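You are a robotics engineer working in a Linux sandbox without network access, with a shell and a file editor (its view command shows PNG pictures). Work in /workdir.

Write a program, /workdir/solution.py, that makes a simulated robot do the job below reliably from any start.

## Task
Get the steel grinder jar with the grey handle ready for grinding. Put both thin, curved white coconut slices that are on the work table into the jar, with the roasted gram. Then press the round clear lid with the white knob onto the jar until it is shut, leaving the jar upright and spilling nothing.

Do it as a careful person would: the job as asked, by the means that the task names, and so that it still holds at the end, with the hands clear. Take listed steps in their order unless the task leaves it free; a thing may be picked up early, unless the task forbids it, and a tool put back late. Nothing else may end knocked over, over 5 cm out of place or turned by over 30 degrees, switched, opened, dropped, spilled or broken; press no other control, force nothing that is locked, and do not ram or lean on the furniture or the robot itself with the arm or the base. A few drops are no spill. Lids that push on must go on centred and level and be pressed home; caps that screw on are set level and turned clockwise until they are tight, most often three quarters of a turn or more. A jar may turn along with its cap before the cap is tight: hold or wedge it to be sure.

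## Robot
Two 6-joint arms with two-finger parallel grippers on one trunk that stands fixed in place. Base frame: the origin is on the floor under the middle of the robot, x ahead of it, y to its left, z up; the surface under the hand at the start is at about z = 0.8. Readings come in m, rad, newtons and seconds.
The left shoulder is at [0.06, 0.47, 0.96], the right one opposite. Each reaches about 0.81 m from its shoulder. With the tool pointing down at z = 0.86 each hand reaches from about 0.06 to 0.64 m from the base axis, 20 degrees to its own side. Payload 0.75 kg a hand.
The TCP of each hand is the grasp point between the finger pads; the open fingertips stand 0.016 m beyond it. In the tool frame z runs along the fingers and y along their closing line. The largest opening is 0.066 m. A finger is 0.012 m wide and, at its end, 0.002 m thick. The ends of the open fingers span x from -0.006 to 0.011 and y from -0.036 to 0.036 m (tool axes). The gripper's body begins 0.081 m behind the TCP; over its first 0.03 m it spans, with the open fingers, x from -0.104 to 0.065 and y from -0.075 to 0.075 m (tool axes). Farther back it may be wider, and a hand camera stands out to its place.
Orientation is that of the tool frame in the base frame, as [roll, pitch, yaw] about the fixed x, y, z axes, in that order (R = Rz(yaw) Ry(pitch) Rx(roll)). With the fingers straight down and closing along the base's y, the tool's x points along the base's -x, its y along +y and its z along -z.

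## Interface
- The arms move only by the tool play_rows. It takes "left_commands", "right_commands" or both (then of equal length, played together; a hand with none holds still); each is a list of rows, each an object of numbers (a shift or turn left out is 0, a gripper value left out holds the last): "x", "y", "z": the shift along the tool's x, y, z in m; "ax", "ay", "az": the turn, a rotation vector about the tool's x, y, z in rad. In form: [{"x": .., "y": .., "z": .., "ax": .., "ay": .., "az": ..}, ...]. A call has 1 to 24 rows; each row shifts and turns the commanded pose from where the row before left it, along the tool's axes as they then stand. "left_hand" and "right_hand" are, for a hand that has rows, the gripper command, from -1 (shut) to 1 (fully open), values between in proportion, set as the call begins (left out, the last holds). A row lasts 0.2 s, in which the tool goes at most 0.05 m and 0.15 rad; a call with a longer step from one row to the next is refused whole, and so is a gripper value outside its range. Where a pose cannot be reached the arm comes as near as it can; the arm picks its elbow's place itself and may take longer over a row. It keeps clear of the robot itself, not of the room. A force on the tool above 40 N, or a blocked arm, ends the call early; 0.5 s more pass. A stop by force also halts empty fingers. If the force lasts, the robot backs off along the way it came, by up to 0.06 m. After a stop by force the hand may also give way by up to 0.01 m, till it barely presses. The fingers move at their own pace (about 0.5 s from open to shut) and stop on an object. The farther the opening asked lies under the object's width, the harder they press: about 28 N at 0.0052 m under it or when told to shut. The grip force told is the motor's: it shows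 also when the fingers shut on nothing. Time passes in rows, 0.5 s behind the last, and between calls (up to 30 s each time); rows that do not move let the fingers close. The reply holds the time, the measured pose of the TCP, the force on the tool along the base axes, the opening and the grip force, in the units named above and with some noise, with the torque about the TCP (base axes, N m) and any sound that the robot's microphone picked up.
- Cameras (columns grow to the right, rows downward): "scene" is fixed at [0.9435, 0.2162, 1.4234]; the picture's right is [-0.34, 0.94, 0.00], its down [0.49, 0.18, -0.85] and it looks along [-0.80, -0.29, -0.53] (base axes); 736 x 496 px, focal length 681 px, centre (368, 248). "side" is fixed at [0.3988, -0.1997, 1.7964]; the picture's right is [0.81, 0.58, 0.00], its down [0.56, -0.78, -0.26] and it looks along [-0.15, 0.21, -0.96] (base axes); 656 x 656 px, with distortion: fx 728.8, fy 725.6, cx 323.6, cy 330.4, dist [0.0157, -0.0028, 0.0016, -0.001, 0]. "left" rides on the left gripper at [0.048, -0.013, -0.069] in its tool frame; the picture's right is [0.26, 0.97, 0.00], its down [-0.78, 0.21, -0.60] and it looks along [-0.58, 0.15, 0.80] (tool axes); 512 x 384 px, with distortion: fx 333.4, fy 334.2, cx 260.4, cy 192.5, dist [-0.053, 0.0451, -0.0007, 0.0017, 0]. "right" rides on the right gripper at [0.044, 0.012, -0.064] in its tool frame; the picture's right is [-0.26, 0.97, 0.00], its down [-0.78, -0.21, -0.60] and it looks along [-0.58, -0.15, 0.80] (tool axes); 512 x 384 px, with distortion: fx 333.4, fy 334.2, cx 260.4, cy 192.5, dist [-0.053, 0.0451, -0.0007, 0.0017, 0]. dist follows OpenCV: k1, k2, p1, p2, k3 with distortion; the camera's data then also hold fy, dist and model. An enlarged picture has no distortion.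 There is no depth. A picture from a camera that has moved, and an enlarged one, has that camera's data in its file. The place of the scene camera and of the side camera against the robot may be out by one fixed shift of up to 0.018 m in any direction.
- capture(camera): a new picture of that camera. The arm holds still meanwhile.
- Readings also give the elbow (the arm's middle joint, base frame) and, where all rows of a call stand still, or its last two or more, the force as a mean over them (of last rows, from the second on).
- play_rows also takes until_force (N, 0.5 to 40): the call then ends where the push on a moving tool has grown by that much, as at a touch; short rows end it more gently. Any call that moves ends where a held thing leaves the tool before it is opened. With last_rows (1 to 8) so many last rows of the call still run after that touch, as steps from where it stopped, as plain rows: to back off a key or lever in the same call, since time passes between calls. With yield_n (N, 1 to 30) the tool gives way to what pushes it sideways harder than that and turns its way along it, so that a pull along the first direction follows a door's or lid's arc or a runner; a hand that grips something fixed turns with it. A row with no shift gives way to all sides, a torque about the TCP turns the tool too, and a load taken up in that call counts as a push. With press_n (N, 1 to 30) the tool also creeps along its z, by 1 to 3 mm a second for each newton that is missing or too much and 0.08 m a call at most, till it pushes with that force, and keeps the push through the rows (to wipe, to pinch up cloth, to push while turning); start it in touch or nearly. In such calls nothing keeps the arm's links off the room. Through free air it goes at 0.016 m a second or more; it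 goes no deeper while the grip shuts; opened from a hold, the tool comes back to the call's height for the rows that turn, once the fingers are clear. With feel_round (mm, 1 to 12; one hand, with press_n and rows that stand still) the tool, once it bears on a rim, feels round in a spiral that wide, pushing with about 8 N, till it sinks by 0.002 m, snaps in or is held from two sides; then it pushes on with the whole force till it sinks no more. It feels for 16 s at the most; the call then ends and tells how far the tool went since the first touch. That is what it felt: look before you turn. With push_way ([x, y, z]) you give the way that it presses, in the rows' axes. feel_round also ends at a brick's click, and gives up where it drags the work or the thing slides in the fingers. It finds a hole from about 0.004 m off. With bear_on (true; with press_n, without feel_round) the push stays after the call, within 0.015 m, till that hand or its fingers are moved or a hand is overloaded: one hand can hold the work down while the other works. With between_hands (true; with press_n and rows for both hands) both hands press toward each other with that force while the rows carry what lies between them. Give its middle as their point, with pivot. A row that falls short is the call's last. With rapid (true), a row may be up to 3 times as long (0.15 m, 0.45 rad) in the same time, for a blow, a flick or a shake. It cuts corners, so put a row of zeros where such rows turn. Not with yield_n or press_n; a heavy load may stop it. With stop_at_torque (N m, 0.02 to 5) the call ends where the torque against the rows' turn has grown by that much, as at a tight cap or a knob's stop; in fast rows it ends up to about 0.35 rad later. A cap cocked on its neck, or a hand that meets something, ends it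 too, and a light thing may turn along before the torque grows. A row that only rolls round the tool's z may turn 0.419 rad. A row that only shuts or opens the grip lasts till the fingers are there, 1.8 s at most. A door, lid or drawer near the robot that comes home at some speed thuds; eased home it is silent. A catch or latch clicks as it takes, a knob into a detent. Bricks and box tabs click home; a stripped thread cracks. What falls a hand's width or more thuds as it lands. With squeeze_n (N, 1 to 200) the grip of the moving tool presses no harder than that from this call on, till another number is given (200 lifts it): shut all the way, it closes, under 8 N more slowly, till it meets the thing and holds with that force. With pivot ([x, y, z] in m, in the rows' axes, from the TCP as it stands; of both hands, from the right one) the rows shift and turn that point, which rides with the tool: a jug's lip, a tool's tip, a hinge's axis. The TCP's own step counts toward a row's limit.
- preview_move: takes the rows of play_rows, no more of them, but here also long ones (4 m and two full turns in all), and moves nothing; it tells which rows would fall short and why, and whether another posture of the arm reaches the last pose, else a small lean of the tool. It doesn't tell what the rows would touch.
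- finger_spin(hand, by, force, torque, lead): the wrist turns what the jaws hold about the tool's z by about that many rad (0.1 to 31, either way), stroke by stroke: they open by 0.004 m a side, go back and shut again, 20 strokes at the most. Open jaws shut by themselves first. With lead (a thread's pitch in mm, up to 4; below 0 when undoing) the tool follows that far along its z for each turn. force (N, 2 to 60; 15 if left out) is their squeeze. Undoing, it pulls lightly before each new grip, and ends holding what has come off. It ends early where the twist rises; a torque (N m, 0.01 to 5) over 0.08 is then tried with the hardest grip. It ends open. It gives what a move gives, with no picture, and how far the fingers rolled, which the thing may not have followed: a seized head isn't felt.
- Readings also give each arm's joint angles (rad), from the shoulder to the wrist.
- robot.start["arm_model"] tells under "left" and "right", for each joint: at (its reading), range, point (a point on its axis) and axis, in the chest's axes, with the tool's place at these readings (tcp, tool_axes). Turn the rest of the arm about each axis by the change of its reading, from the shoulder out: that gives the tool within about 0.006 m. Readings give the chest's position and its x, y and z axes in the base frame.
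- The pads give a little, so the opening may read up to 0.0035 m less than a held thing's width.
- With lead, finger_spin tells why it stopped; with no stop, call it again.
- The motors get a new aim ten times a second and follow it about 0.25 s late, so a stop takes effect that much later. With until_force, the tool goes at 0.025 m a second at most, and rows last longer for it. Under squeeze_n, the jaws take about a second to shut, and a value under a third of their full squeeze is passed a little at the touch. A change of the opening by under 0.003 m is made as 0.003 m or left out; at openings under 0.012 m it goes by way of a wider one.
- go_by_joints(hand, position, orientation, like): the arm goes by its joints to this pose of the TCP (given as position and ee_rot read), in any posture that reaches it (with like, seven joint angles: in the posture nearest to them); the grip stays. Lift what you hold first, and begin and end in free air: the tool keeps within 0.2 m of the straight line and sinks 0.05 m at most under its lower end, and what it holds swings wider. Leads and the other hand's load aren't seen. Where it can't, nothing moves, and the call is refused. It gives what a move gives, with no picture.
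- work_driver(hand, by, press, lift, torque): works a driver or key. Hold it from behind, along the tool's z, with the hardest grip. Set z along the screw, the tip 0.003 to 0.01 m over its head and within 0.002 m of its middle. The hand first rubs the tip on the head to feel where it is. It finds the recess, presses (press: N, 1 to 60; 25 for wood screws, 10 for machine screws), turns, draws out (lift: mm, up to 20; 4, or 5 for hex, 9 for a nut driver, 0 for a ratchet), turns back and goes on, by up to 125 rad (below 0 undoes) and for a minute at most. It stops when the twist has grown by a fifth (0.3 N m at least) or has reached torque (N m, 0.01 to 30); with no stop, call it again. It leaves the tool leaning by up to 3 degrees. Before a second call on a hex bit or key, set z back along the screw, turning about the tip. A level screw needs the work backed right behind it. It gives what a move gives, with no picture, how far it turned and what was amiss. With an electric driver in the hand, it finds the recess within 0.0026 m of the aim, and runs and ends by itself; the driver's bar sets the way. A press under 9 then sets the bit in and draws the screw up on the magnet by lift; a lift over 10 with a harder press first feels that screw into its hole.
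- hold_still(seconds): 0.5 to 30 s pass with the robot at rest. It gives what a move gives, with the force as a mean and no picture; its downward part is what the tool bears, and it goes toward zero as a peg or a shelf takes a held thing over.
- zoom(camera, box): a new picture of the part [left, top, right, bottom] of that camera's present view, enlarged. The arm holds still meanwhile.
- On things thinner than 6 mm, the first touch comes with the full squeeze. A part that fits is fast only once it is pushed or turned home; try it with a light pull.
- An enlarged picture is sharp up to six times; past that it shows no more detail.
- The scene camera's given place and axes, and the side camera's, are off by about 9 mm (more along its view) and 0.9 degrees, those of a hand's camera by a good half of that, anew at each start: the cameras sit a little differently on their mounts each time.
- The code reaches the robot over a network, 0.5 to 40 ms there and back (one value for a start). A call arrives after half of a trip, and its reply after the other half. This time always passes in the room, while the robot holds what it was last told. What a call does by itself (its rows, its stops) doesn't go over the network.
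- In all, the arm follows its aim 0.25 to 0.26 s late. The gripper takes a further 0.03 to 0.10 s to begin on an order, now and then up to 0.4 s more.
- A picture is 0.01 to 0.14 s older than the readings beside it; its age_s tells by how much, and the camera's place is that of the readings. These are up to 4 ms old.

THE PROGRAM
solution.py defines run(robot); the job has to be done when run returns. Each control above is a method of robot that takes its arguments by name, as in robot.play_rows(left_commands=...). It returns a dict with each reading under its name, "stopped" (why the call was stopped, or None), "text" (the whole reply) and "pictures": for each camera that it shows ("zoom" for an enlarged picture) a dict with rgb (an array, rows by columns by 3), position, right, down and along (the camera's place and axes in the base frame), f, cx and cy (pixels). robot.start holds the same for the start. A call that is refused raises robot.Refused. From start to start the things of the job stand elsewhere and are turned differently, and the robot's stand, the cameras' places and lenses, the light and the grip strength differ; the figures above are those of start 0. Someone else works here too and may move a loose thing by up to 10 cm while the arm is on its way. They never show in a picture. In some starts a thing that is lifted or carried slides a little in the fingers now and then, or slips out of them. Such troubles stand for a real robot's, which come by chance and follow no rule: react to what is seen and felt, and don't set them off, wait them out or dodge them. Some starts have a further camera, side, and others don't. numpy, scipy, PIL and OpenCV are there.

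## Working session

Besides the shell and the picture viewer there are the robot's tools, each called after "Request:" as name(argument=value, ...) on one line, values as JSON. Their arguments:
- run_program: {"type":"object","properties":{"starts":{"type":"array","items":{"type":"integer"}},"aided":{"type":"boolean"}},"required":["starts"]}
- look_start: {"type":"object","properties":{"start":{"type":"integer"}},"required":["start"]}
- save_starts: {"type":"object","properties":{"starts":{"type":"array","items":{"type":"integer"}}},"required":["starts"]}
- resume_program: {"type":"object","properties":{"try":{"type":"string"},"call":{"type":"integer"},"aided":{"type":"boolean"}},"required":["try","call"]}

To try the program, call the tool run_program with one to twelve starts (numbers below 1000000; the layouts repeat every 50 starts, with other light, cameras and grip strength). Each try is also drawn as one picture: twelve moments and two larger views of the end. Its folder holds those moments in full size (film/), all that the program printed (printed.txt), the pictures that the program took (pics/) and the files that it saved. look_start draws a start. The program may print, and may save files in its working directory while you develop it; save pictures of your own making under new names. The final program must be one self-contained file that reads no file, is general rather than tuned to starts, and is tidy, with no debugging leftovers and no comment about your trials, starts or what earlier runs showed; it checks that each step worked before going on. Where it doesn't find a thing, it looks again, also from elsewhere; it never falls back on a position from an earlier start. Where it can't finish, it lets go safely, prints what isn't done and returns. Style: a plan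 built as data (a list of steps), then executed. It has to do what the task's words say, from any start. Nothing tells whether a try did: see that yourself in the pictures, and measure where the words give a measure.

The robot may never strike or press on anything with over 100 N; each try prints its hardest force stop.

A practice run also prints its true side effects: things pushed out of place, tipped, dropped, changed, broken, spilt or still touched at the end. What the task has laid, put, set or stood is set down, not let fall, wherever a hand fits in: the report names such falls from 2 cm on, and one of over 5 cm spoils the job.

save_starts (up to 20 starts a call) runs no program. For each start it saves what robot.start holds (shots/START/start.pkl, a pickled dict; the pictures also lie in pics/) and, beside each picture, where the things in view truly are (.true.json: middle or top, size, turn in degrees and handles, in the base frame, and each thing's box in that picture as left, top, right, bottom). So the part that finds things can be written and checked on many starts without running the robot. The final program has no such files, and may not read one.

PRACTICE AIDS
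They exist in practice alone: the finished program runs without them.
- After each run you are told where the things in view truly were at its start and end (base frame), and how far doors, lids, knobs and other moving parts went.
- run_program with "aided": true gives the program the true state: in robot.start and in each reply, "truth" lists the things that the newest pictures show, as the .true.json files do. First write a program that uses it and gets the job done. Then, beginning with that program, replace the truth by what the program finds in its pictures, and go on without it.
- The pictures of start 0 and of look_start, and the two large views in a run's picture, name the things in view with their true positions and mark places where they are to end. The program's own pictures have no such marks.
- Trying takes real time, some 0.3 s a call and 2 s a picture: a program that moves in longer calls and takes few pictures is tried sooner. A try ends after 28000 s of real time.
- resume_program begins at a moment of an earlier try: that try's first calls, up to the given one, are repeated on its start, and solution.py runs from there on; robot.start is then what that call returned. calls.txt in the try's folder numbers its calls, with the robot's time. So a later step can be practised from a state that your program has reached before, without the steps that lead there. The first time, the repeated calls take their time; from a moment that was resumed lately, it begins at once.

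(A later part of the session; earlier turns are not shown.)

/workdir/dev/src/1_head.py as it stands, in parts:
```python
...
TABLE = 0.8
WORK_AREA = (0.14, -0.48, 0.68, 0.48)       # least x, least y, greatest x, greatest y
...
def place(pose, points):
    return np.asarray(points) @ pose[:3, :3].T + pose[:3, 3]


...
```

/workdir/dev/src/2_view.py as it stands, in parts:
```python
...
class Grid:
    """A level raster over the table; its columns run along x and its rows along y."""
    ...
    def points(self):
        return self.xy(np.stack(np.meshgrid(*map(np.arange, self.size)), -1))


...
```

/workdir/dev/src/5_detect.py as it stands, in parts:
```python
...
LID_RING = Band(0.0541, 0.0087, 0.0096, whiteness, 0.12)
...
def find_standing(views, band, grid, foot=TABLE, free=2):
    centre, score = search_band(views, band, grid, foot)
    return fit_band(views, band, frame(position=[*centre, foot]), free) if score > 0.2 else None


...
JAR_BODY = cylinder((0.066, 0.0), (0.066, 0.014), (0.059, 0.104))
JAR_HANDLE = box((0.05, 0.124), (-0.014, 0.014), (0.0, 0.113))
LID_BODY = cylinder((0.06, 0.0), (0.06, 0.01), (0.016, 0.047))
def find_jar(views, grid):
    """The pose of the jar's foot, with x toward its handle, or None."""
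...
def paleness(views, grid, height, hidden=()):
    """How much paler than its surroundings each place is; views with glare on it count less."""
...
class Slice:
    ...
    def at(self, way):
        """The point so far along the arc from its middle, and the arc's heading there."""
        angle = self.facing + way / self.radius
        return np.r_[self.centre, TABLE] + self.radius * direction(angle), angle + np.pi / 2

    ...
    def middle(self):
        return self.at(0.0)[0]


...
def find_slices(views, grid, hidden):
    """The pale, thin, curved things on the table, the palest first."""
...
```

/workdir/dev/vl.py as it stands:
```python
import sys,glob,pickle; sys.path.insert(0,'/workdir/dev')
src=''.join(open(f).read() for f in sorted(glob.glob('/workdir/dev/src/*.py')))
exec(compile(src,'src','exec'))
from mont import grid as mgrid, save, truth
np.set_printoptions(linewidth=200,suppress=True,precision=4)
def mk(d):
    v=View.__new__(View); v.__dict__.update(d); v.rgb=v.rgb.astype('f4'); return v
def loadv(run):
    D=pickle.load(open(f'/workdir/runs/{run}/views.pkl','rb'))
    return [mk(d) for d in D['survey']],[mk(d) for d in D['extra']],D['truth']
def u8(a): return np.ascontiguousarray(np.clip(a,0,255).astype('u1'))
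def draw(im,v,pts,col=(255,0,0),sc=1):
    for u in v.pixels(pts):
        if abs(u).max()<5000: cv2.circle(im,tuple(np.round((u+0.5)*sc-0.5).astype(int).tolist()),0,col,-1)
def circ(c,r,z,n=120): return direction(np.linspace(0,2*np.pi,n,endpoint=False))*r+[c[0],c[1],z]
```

```bash
cd /workdir && cp -r dev/src dev/src_v2 && cat > /tmp/t1.py <<'E'
exec(open('dev/vl.py').read())
sets=[]
for r in ['006_start0','006_start1','006_start2','006_start3']:
    s,e,t=loadv(r); sets.append((r,s or e[:12]))
for r in ['015_start0','019_start0','019_start2','020_start0','028_start0']:
    s,e,t=loadv(r); sets.append((r,e[:12]))
s,e,t=loadv('019_start2')
for k in (30,50,70): sets.append(('019_2@%d'%k,e[k:k+12]))
for name,views in sets:
    area=Grid(WORK_AREA,0.002)
    jar,lid=find_jar(views,area),find_standing(views,LID_RING,area)
    if jar is None or lid is None: print(name,'none',len(views)); continue
    hidden=place(jar,JAR_BODY),place(jar,JAR_HANDLE),place(lid,LID_BODY)
    g=Grid(WORK_AREA,0.001)
    pale=paleness(views,g,TABLE+0.004,hidden)
    out=[]
    for a in find_slices(views,g,hidden):
        pts=np.array([a.at(w)[0][:2] for w in np.linspace(-.5,.5,21)*a.length])
        d=cKDTree(pts).query(g.points().reshape(-1,2),distance_upper_bound=0.03)[0].reshape(pale.shape)
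        ring=(d>0.009)&(d<0.022)
        out.append((a.middle[:2].round(3).tolist(),round(a.paleness,2),np.percentile(np.abs(pale[ring]),[50,75,90]).round(3).tolist()))
    print(name,out)
E
python3 /tmp/t1.py
```

```text
006_start0 [([0.275, -0.12], 0.68, [0.045, 0.094, 0.139]), ([0.482, -0.197], 0.5, [0.053, 0.092, 0.122])]
006_start1 [([0.403, -0.022], 0.73, [0.052, 0.1, 0.141]), ([0.3, -0.093], 0.72, [0.051, 0.094, 0.151])]
006_start2 [([0.427, -0.154], 0.75, [0.043, 0.075, 0.119]), ([0.313, -0.116], 0.74, [0.071, 0.134, 0.243])]
006_start3 [([0.43, -0.062], 0.76, [0.064, 0.105, 0.15]), ([0.37, -0.137], 0.68, [0.041, 0.074, 0.115])]
015_start0 [([0.275, -0.12], 0.69, [0.045, 0.093, 0.139]), ([0.482, -0.197], 0.5, [0.053, 0.094, 0.126])]
019_start0 [([0.275, -0.12], 0.68, [0.046, 0.092, 0.137]), ([0.482, -0.197], 0.5, [0.054, 0.096, 0.131])]
019_start2 [([0.426, -0.154], 0.75, [0.041, 0.076, 0.118]), ([0.313, -0.116], 0.74, [0.074, 0.136, 0.238])]
020_start0 [([0.275, -0.121], 0.68, [0.044, 0.091, 0.137]), ([0.482, -0.198], 0.5, [0.053, 0.094, 0.129])]
028_start0 [([0.275, -0.12], 0.69, [0.045, 0.092, 0.138]), ([0.482, -0.197], 0.51, [0.053, 0.095, 0.127])]
019_2@30 [([0.313, -0.115], 0.73, [0.075, 0.143, 0.243])]
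019_2@50 [([0.314, -0.115], 0.74, [0.075, 0.142, 0.244]), ([0.525, -0.455], 0.5, [0.23, 0.355, 0.507])]
019_2@70 [([0.314, -0.116], 0.73, [0.07, 0.134, 0.235]), ([0.524, -0.455], 0.42, [0.252, 0.378, 0.521])]
```

```bash
cd /workdir && awk '/pick .* left/{f=1} f' runs/019_start0/log.txt | grep -v "look\|  fit" | cut -c1-170 | head -130
```

```text
 277.5 pick 0.0s left [389.2 194.1 845. ] pitch 0 roll 0 twist -1.1 cost 0.0
 283.3      r [ 374.7 -199.8 1117.3] F [-3.7 -0.7 -7.8] w 0.0659  
 284.5      r [ 375.8 -202.6 1119.7] F [-3.5 -1.2 -8.6] w 0.0659  
 287.2      l [ 311.6  267.2 1119.7] F [-1.9  1.5 -3.3] w 0.0551  
 290.2      l [390.7 188.7 980.5] F [-12.5  11.1  -4.6] w 0.0551  
 291.3      l [388.9 193.8 965.2] F [ 13.9 -12.2   0. ] w 0.0551  
 291.3 jar True [317.3  29. ]
 293.6      l [389.2 193.6 920.4] F [ 2.4 -1.1  7. ] w 0.0551  
 295.2      l [389.2 193.5 875.6] F [ 1.7 -1.9  6.8] w 0.0551  
 296.7      l [388.9 193.4 856.1] F [ 2.4 -1.8  5.9] w 0.0551  
 297.6      l [389.  193.8 852.9] F [ 0.4 -3.2  6.4] w 0.0551  
 298.5      l [389.9 193.7 849.7] F [ 2.2 -2.7  6.1] w 0.0551  
 299.5      l [388.8 194.4 846.7] F [ 1.6 -1.4  7.2] w 0.0551  
 300.4      l [388.9 193.9 843.6] F [-11.8  10.4   1.3] w 0.0551  
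 300.4       truth coconut slice0.043 [0.345 0.034 0.857] 7 114.0
 300.4 lowered [-0.4  0.  -1.3  2.3  5.2 -5.6]
 301.7      l [389.1 193.8 843.7] F [ 4.7 -3.2 -6.5] w 0.0551  
 304.1      l [389.5 194.4 844.3] F [ 4.6 -4.5  0.3] w 0.0278  
 304.1       truth grinder jar lid [0.39  0.2   0.824] 0 -90.0
 305.4      l [387.8 195.7 854.2] F [ -1.5   0.4 -10.3] w 0.0278  
 305.4       truth grinder jar lid [0.388 0.202 0.834] 1 -90.0
 306.5      l [389.7 194.  859.6] F [ 0.3 -0.4 -8. ] w 0.0278  
 306.5       truth grinder jar lid [0.39  0.2   0.839] 0 -90.0
 311.1      l [391.1 192.7 861.8] F [ 2.6 -1.5 -7. ] w 0.0278  
 311.1       truth grinder jar lid [0.392 0.198 0.841] 1 -90.0
 312.8      l [389.6 193.7 901.8] F [ -0.9   0.  -10.5] w 0.0278  
 312.8       truth grinder jar lid [0.391 0.2   0.882] 0 -90.0
 314.7      l [390.9 194.  989.9] F [ 0.2 -0.6 -9.3] w 0.0278  
 314.7       truth grinder jar lid [0.392 0.2   0.97 ] 0 -90.0
 318.3      l [318.4  27.6 994.1] F [-12.3  21.3  -8.6] w 0.0278  
 318.3       truth coconut slice0.052 [0.31  0.031 0.86 ] 13 -149.0
 318.3       truth grinder jar lid [0.321 0.033 0.974] 1 -105.0
 319.5      l [316.4  26.1 986.5] F [ 3.3 -2.7  6.2] w 0.0278  
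 319.5       truth coconut slice0.052 [0.31  0.031 0.86 ] 14 -149.0
 319.5       truth grinder jar lid [0.318 0.031 0.966] 1 -105.0
 319.5 jar True [317.2  28.8]
 319.5 bring 0.4s (array([ -1. ,  -1.7, 144.5]), 'pitch', 0, 'roll', 0, 'twist -1.0')
 319.5 held lid [  1.9  -0.  140.6] [0.31 0.1 ] in hand [ 1.8  0.7 43.9] [0.04 0.51]
 321.6      l [314.4  26.9 962.2] F [ 11.3 -18.8   3.6] w 0.0278  
 321.6       truth grinder jar lid [0.315 0.03  0.944] 1 -105.0
 321.6 held lid [ -1.3  -1.4 118.6] [0.08 0.27] in hand [ 1.9  0.6 43.8] [0.11 0.25]
 323.6      l [315.6  27.5 953.4] F [-1.1  0.4  3.7] w 0.0278  
 323.6       truth coconut slice0.052 [0.31  0.031 0.86 ] 13 -149.0
 323.6       truth grinder jar lid [0.316 0.031 0.935] 1 -105.0
 323.6       truth grinder jar lid [0.316 0.031 0.934] 1 -105.0
 323.6 held lid [  0.3  -0.4 109.2] [-0.29 -0.4 ] in hand [ 1.7  0.7 43.7] [-0.36  0.42]
 325.3      l [315.   28.  948.9] F [  9.7 -18.5   2.8] w 0.0278  
 325.3       truth grinder jar lid [0.315 0.031 0.93 ] 1 -105.0
 326.2      l [315.1  28.2 948.1] F [ 10.8 -20.8   5.8] w 0.0278  
 327.7      l [316.1  29.  946.6] F [-0.1  0.2  7.1] w 0.0278  
 327.7       truth grinder jar lid [0.315 0.031 0.928] 3 -106.0
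 328.7      l [316.2  29.  946.5] F [-3.8  8.2  5.6] w 0.0278  
 328.7       truth grinder jar lid [0.316 0.031 0.928] 3 -105.0
 329.6      l [316.2  28.2 946.2] F [-0.1  2.8  8.7] w 0.0278  
 329.6       truth grinder jar lid [0.316 0.03  0.928] 3 -106.0
 330.5      l [316.7  28.8 945.1] F [-5.2 12.8  3.8] w 0.0278  
 330.5       truth grinder jar lid [0.316 0.03  0.927] 5 -105.0
 331.5      l [316.6  28.6 945. ] F [-6.8 16.1  6.3] w 0.0278  
 332.4      l [316.6  28.3 944.9] F [-1.4  9.  10.8] w 0.0278  
 333.3      l [316.7  26.9 944.2] F [ 5.8 -3.5 16.3] w 0.0278  
 333.3       truth grinder jar lid [0.316 0.029 0.926] 4 -106.0
 334.3      l [316.7  26.5 943.9] F [ 3.3 -1.9 15.9] w 0.0278  
 335.2      l [316.6  26.7 943.8] F [ 8.4 -7.3 14.9] w 0.0274  
 335.2       truth grinder jar lid [0.315 0.029 0.926] 4 -106.0
 336.1      l [315.7  27.4 943.7] F [ 10.1 -11.6  18.2] w 0.0274  
 336.1       truth coconut slice0.052 [0.309 0.032 0.86 ] 13 -149.0
 336.1       truth grinder jar lid [0.315 0.03  0.926] 4 -106.0
 336.1 lowered [ 0.  -0.8  2.5 -4.9 -1.1 -2.1]
 337.1      l [315.5  27.5 943.5] F [ 12.4 -16.6  24.4] w 0.0274  
 337.1       truth grinder jar lid [0.314 0.03  0.926] 4 -106.0
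 338.9      l [316.   26.7 943. ] F [-0.6 -0.2  0.5] w 0.0274 stopped in row 5 (left hand): the force on the tool passed its limit at 40 N (the readings are from after th
 338.9 !! press the left arm was stopped in row 5 (left hand): the force on the tool passed its limit at 40 N (the readings are from after the stop); the commanded pose i
 340.4      l [315.3  28.  952.9] F [-0.5  2.3 -9.2] w 0.0274  ['stops so far: 1, the hardest at 40 N']
 340.4       truth grinder jar lid [0.314 0.031 0.936] 4 -106.0
 341.7      l [316.4  26.3 987.5] F [-0.7  0.9 -9. ] w 0.0274  ['stops so far: 1, the hardest at 40 N']
 341.7       truth grinder jar lid [0.315 0.03  0.97 ] 4 -106.0
 347.1      r [ 262.  -501.8 1081.1] F [11.8 -0.5  5.9] w 0.0659  ['stops so far: 1, the hardest at 40 N']
 347.1       truth grinder jar lid [0.315 0.029 0.973] 4 -106.0
 350.4      l [319.4 217.7 996.4] F [ 10.9 -12.4   3.2] w 0.0274  ['stops so far: 1, the hardest at 40 N']
 350.4       truth grinder jar lid [0.317 0.221 0.98 ] 4 -91.0
 353.7      l [319.7 218.5 864.8] F [ 0.1 -0.7  5.1] w 0.0274  ['stops so far: 1, the hardest at 40 N']
 353.7       truth grinder jar lid [0.317 0.222 0.848] 5 -91.0
 355.0      l [320.2 218.9 854.8] F [ 1.3 -0.5  5.8] w 0.0274  ['stops so far: 1, the hardest at 40 N']
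 355.0       truth grinder jar lid [0.317 0.222 0.838] 4 -91.0
 355.9      l [319.2 218.9 851.3] F [0.1 1.6 5.5] w 0.0274  ['stops so far: 1, the hardest at 40 N']
 355.9       truth grinder jar lid [0.316 0.223 0.835] 5 -91.0
 356.9      l [319.  219.  847.4] F [ 1.8 -2.7  4.9] w 0.0274  ['stops so far: 1, the hardest at 40 N']
 356.9       truth grinder jar lid [0.316 0.223 0.831] 4 -91.0
 357.8      l [318.5 219.6 844.5] F [-10.2   8.3   1.8] w 0.0274  ['stops so far: 1, the hardest at 40 N']
 357.8       truth coconut slice0.043 [0.345 0.034 0.857] 6 115.0
 357.8       truth grinder jar lid [0.316 0.223 0.828] 5 -91.0
 358.7      l [319.7 218.6 843.8] F [-9.7  9.9  5. ] w 0.0274  ['stops so far: 1, the hardest at 40 N']
 358.7       truth grinder jar lid [0.316 0.222 0.827] 4 -91.0
 359.6      l [320.6 217.8 843.5] F [-4.5  3.8  8.7] w 0.0274  ['stops so far: 1, the hardest at 40 N']
 359.6       truth grinder jar lid [0.318 0.221 0.827] 4 -91.0
 360.6      l [320.6 218.2 843.5] F [-4.8  4.6  7.5] w 0.0274  ['stops so far: 1, the hardest at 40 N']
 360.6       truth grinder jar lid [0.318 0.222 0.827] 4 -92.0
 361.5      l [320.5 218.1 843.5] F [-1.6  0.   9.7] w 0.0274  ['stops so far: 1, the hardest at 40 N']
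 361.5 lowered [ 0.9 -0.7  1.1 -3.7 -4.8 -7.5]
 363.1      l [320.3 218.  843.4] F [ 2.1 -2.4 -1.6] w 0.0274  ['stops so far: 1, the hardest at 40 N']
 365.4      l [320.2 218.  843.5] F [ 1.5 -1.4 -3.6] w 0.0392  ['stops so far: 1, the hardest at 40 N']
 365.4       truth grinder jar lid [0.318 0.221 0.823] 0 -92.0
 367.5      l [318.3 220.3 890. ] F [-0.7 -1.2 -9.4] w 0.0392  ['stops so far: 1, the hardest at 40 N']
 367.5       truth coconut slice0.052 [0.309 0.032 0.86 ] 12 -149.0
 369.6      l [320.6 218.5 991.5] F [ 0.7 -0.9 -9.2] w 0.0392  ['stops so far: 1, the hardest at 40 N']
 369.6 set down
 374.8      l [ 256.4  503.4 1077. ] F [ 2.3 -0.9 -9. ] w 0.0392  ['stops so far: 1, the hardest at 40 N']
 377.1      l [ 256.8  503.5 1077.9] F [ 3.7 -0.5 -4.7] w 0.0659  ['stops so far: 1, the hardest at 40 N']
 378.0      r [ 259.2 -500.8 1080.1] F [10.7 -3.5  5.8] w 0.0659  ['stops so far: 1, the hardest at 40 N']
 380.2      r [ 258.9 -500.7 1079.8] F [ 8.6 -2.5  4.6] w 0.0659  ['stops so far: 1, the hardest at 40 N']
 385.3      l [ 197.4  266.2 1101.9] F [-6.2  9.1 -9.3] w 0.0659  ['stops so far: 1, the hardest at 40 N']
 388.2      l [ 219.3   79.6 1077.4] F [-4.7  9.6 -3.7] w 0.0659  ['stops so far: 1, the hardest at 40 N']
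 393.9      l [ 342.2  285.3 1076.7] F [ 12.1 -10.5   7.3] w 0.0659  ['stops so far: 1, the hardest at 40 N']
 397.0      l [ 381.6  362.3 1080.8] F [11.  -6.3  5.3] w 0.0659  ['stops so far: 1, the hardest at 40 N']
 400.3      l [357.1 199.4 999.2] F [-10.2  11.6  -4.1] w 0.0659  ['stops so far: 1, the hardest at 40 N']
 406.0      l [ 498.2  218.  1017.5] F [-16.9   9.7  -6.8] w 0.0659  ['stops so far: 1, the hardest at 40 N']
 411.8      l [ 448.3  157.9 1010.1] F [-4.9  5.2 -0.3] w 0.0659  ['stops so far: 1, the hardest at 40 N']
 417.1      l [ 358.5   59.4 1002.3] F [-6.2 10.1 -1.9] w 0.0659  ['stops so far: 1, the hardest at 40 N']
 420.4      l [ 342.5   40.6 1001.7] F [-9.3 14.7 -4.3] w 0.0659  ['stops so far: 1, the hardest at 40 N']
 426.1      l [ 289.9  337.9 1051.1] F [11.3 -7.1  3.9] w 0.0659  ['stops so far: 1, the hardest at 40 N']
 430.0      l [ 257.5  502.2 1077.5] F [ 2.3 -2.2 -8.6] w 0.0659  ['stops so far: 1, the hardest at 40 N']
 435.2      r [ 198.4 -269.9 1098.7] F [-3.  -5.6 -3.9] w 0.0659  ['stops so far: 1, the hardest at 40 N']
 438.1      r [ 218.8  -78.9 1079.3] F [ -9.  -18.6 -10.6] w 0.0659  ['stops so far: 1, the hardest at 40 N']
 443.8      r [ 342.6 -283.5 1075.3] F [13.3 11.1  7. ] w 0.0659  ['stops so far: 1, the hardest at 40 N']
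 446.9      r [ 382.2 -358.9 1079.7] F [15.2  7.4  6.4] w 0.0659  ['stops so far: 1, the hardest at 40 N']
 450.0      r [ 357.3 -201.3  999.6] F [-10.4  -9.4  -3.2] w 0.0659  ['stops so far: 1, the hardest at 40 N']
 455.8      r [ 500.  -218.2 1017. ] F [-18.7 -10.9  -7.2] w 0.0659  ['stops so far: 1, the hardest at 40 N']
 461.4      r [ 448.5 -157.2 1009.9] F [-3.  -3.4  1.2] w 0.0659  ['stops so far: 1, the hardest at 40 N']
 466.8      r [ 357.4  -59.9 1002.7] F [-14.  -19.   -7.3] w 0.0659  ['stops so far: 1, the hardest at 40 N']
 470.1      r [ 339.9  -41.5 1001.3] F [-12.9 -19.3  -7.1] w 0.0659  ['stops so far: 1, the hardest at 40 N']
```

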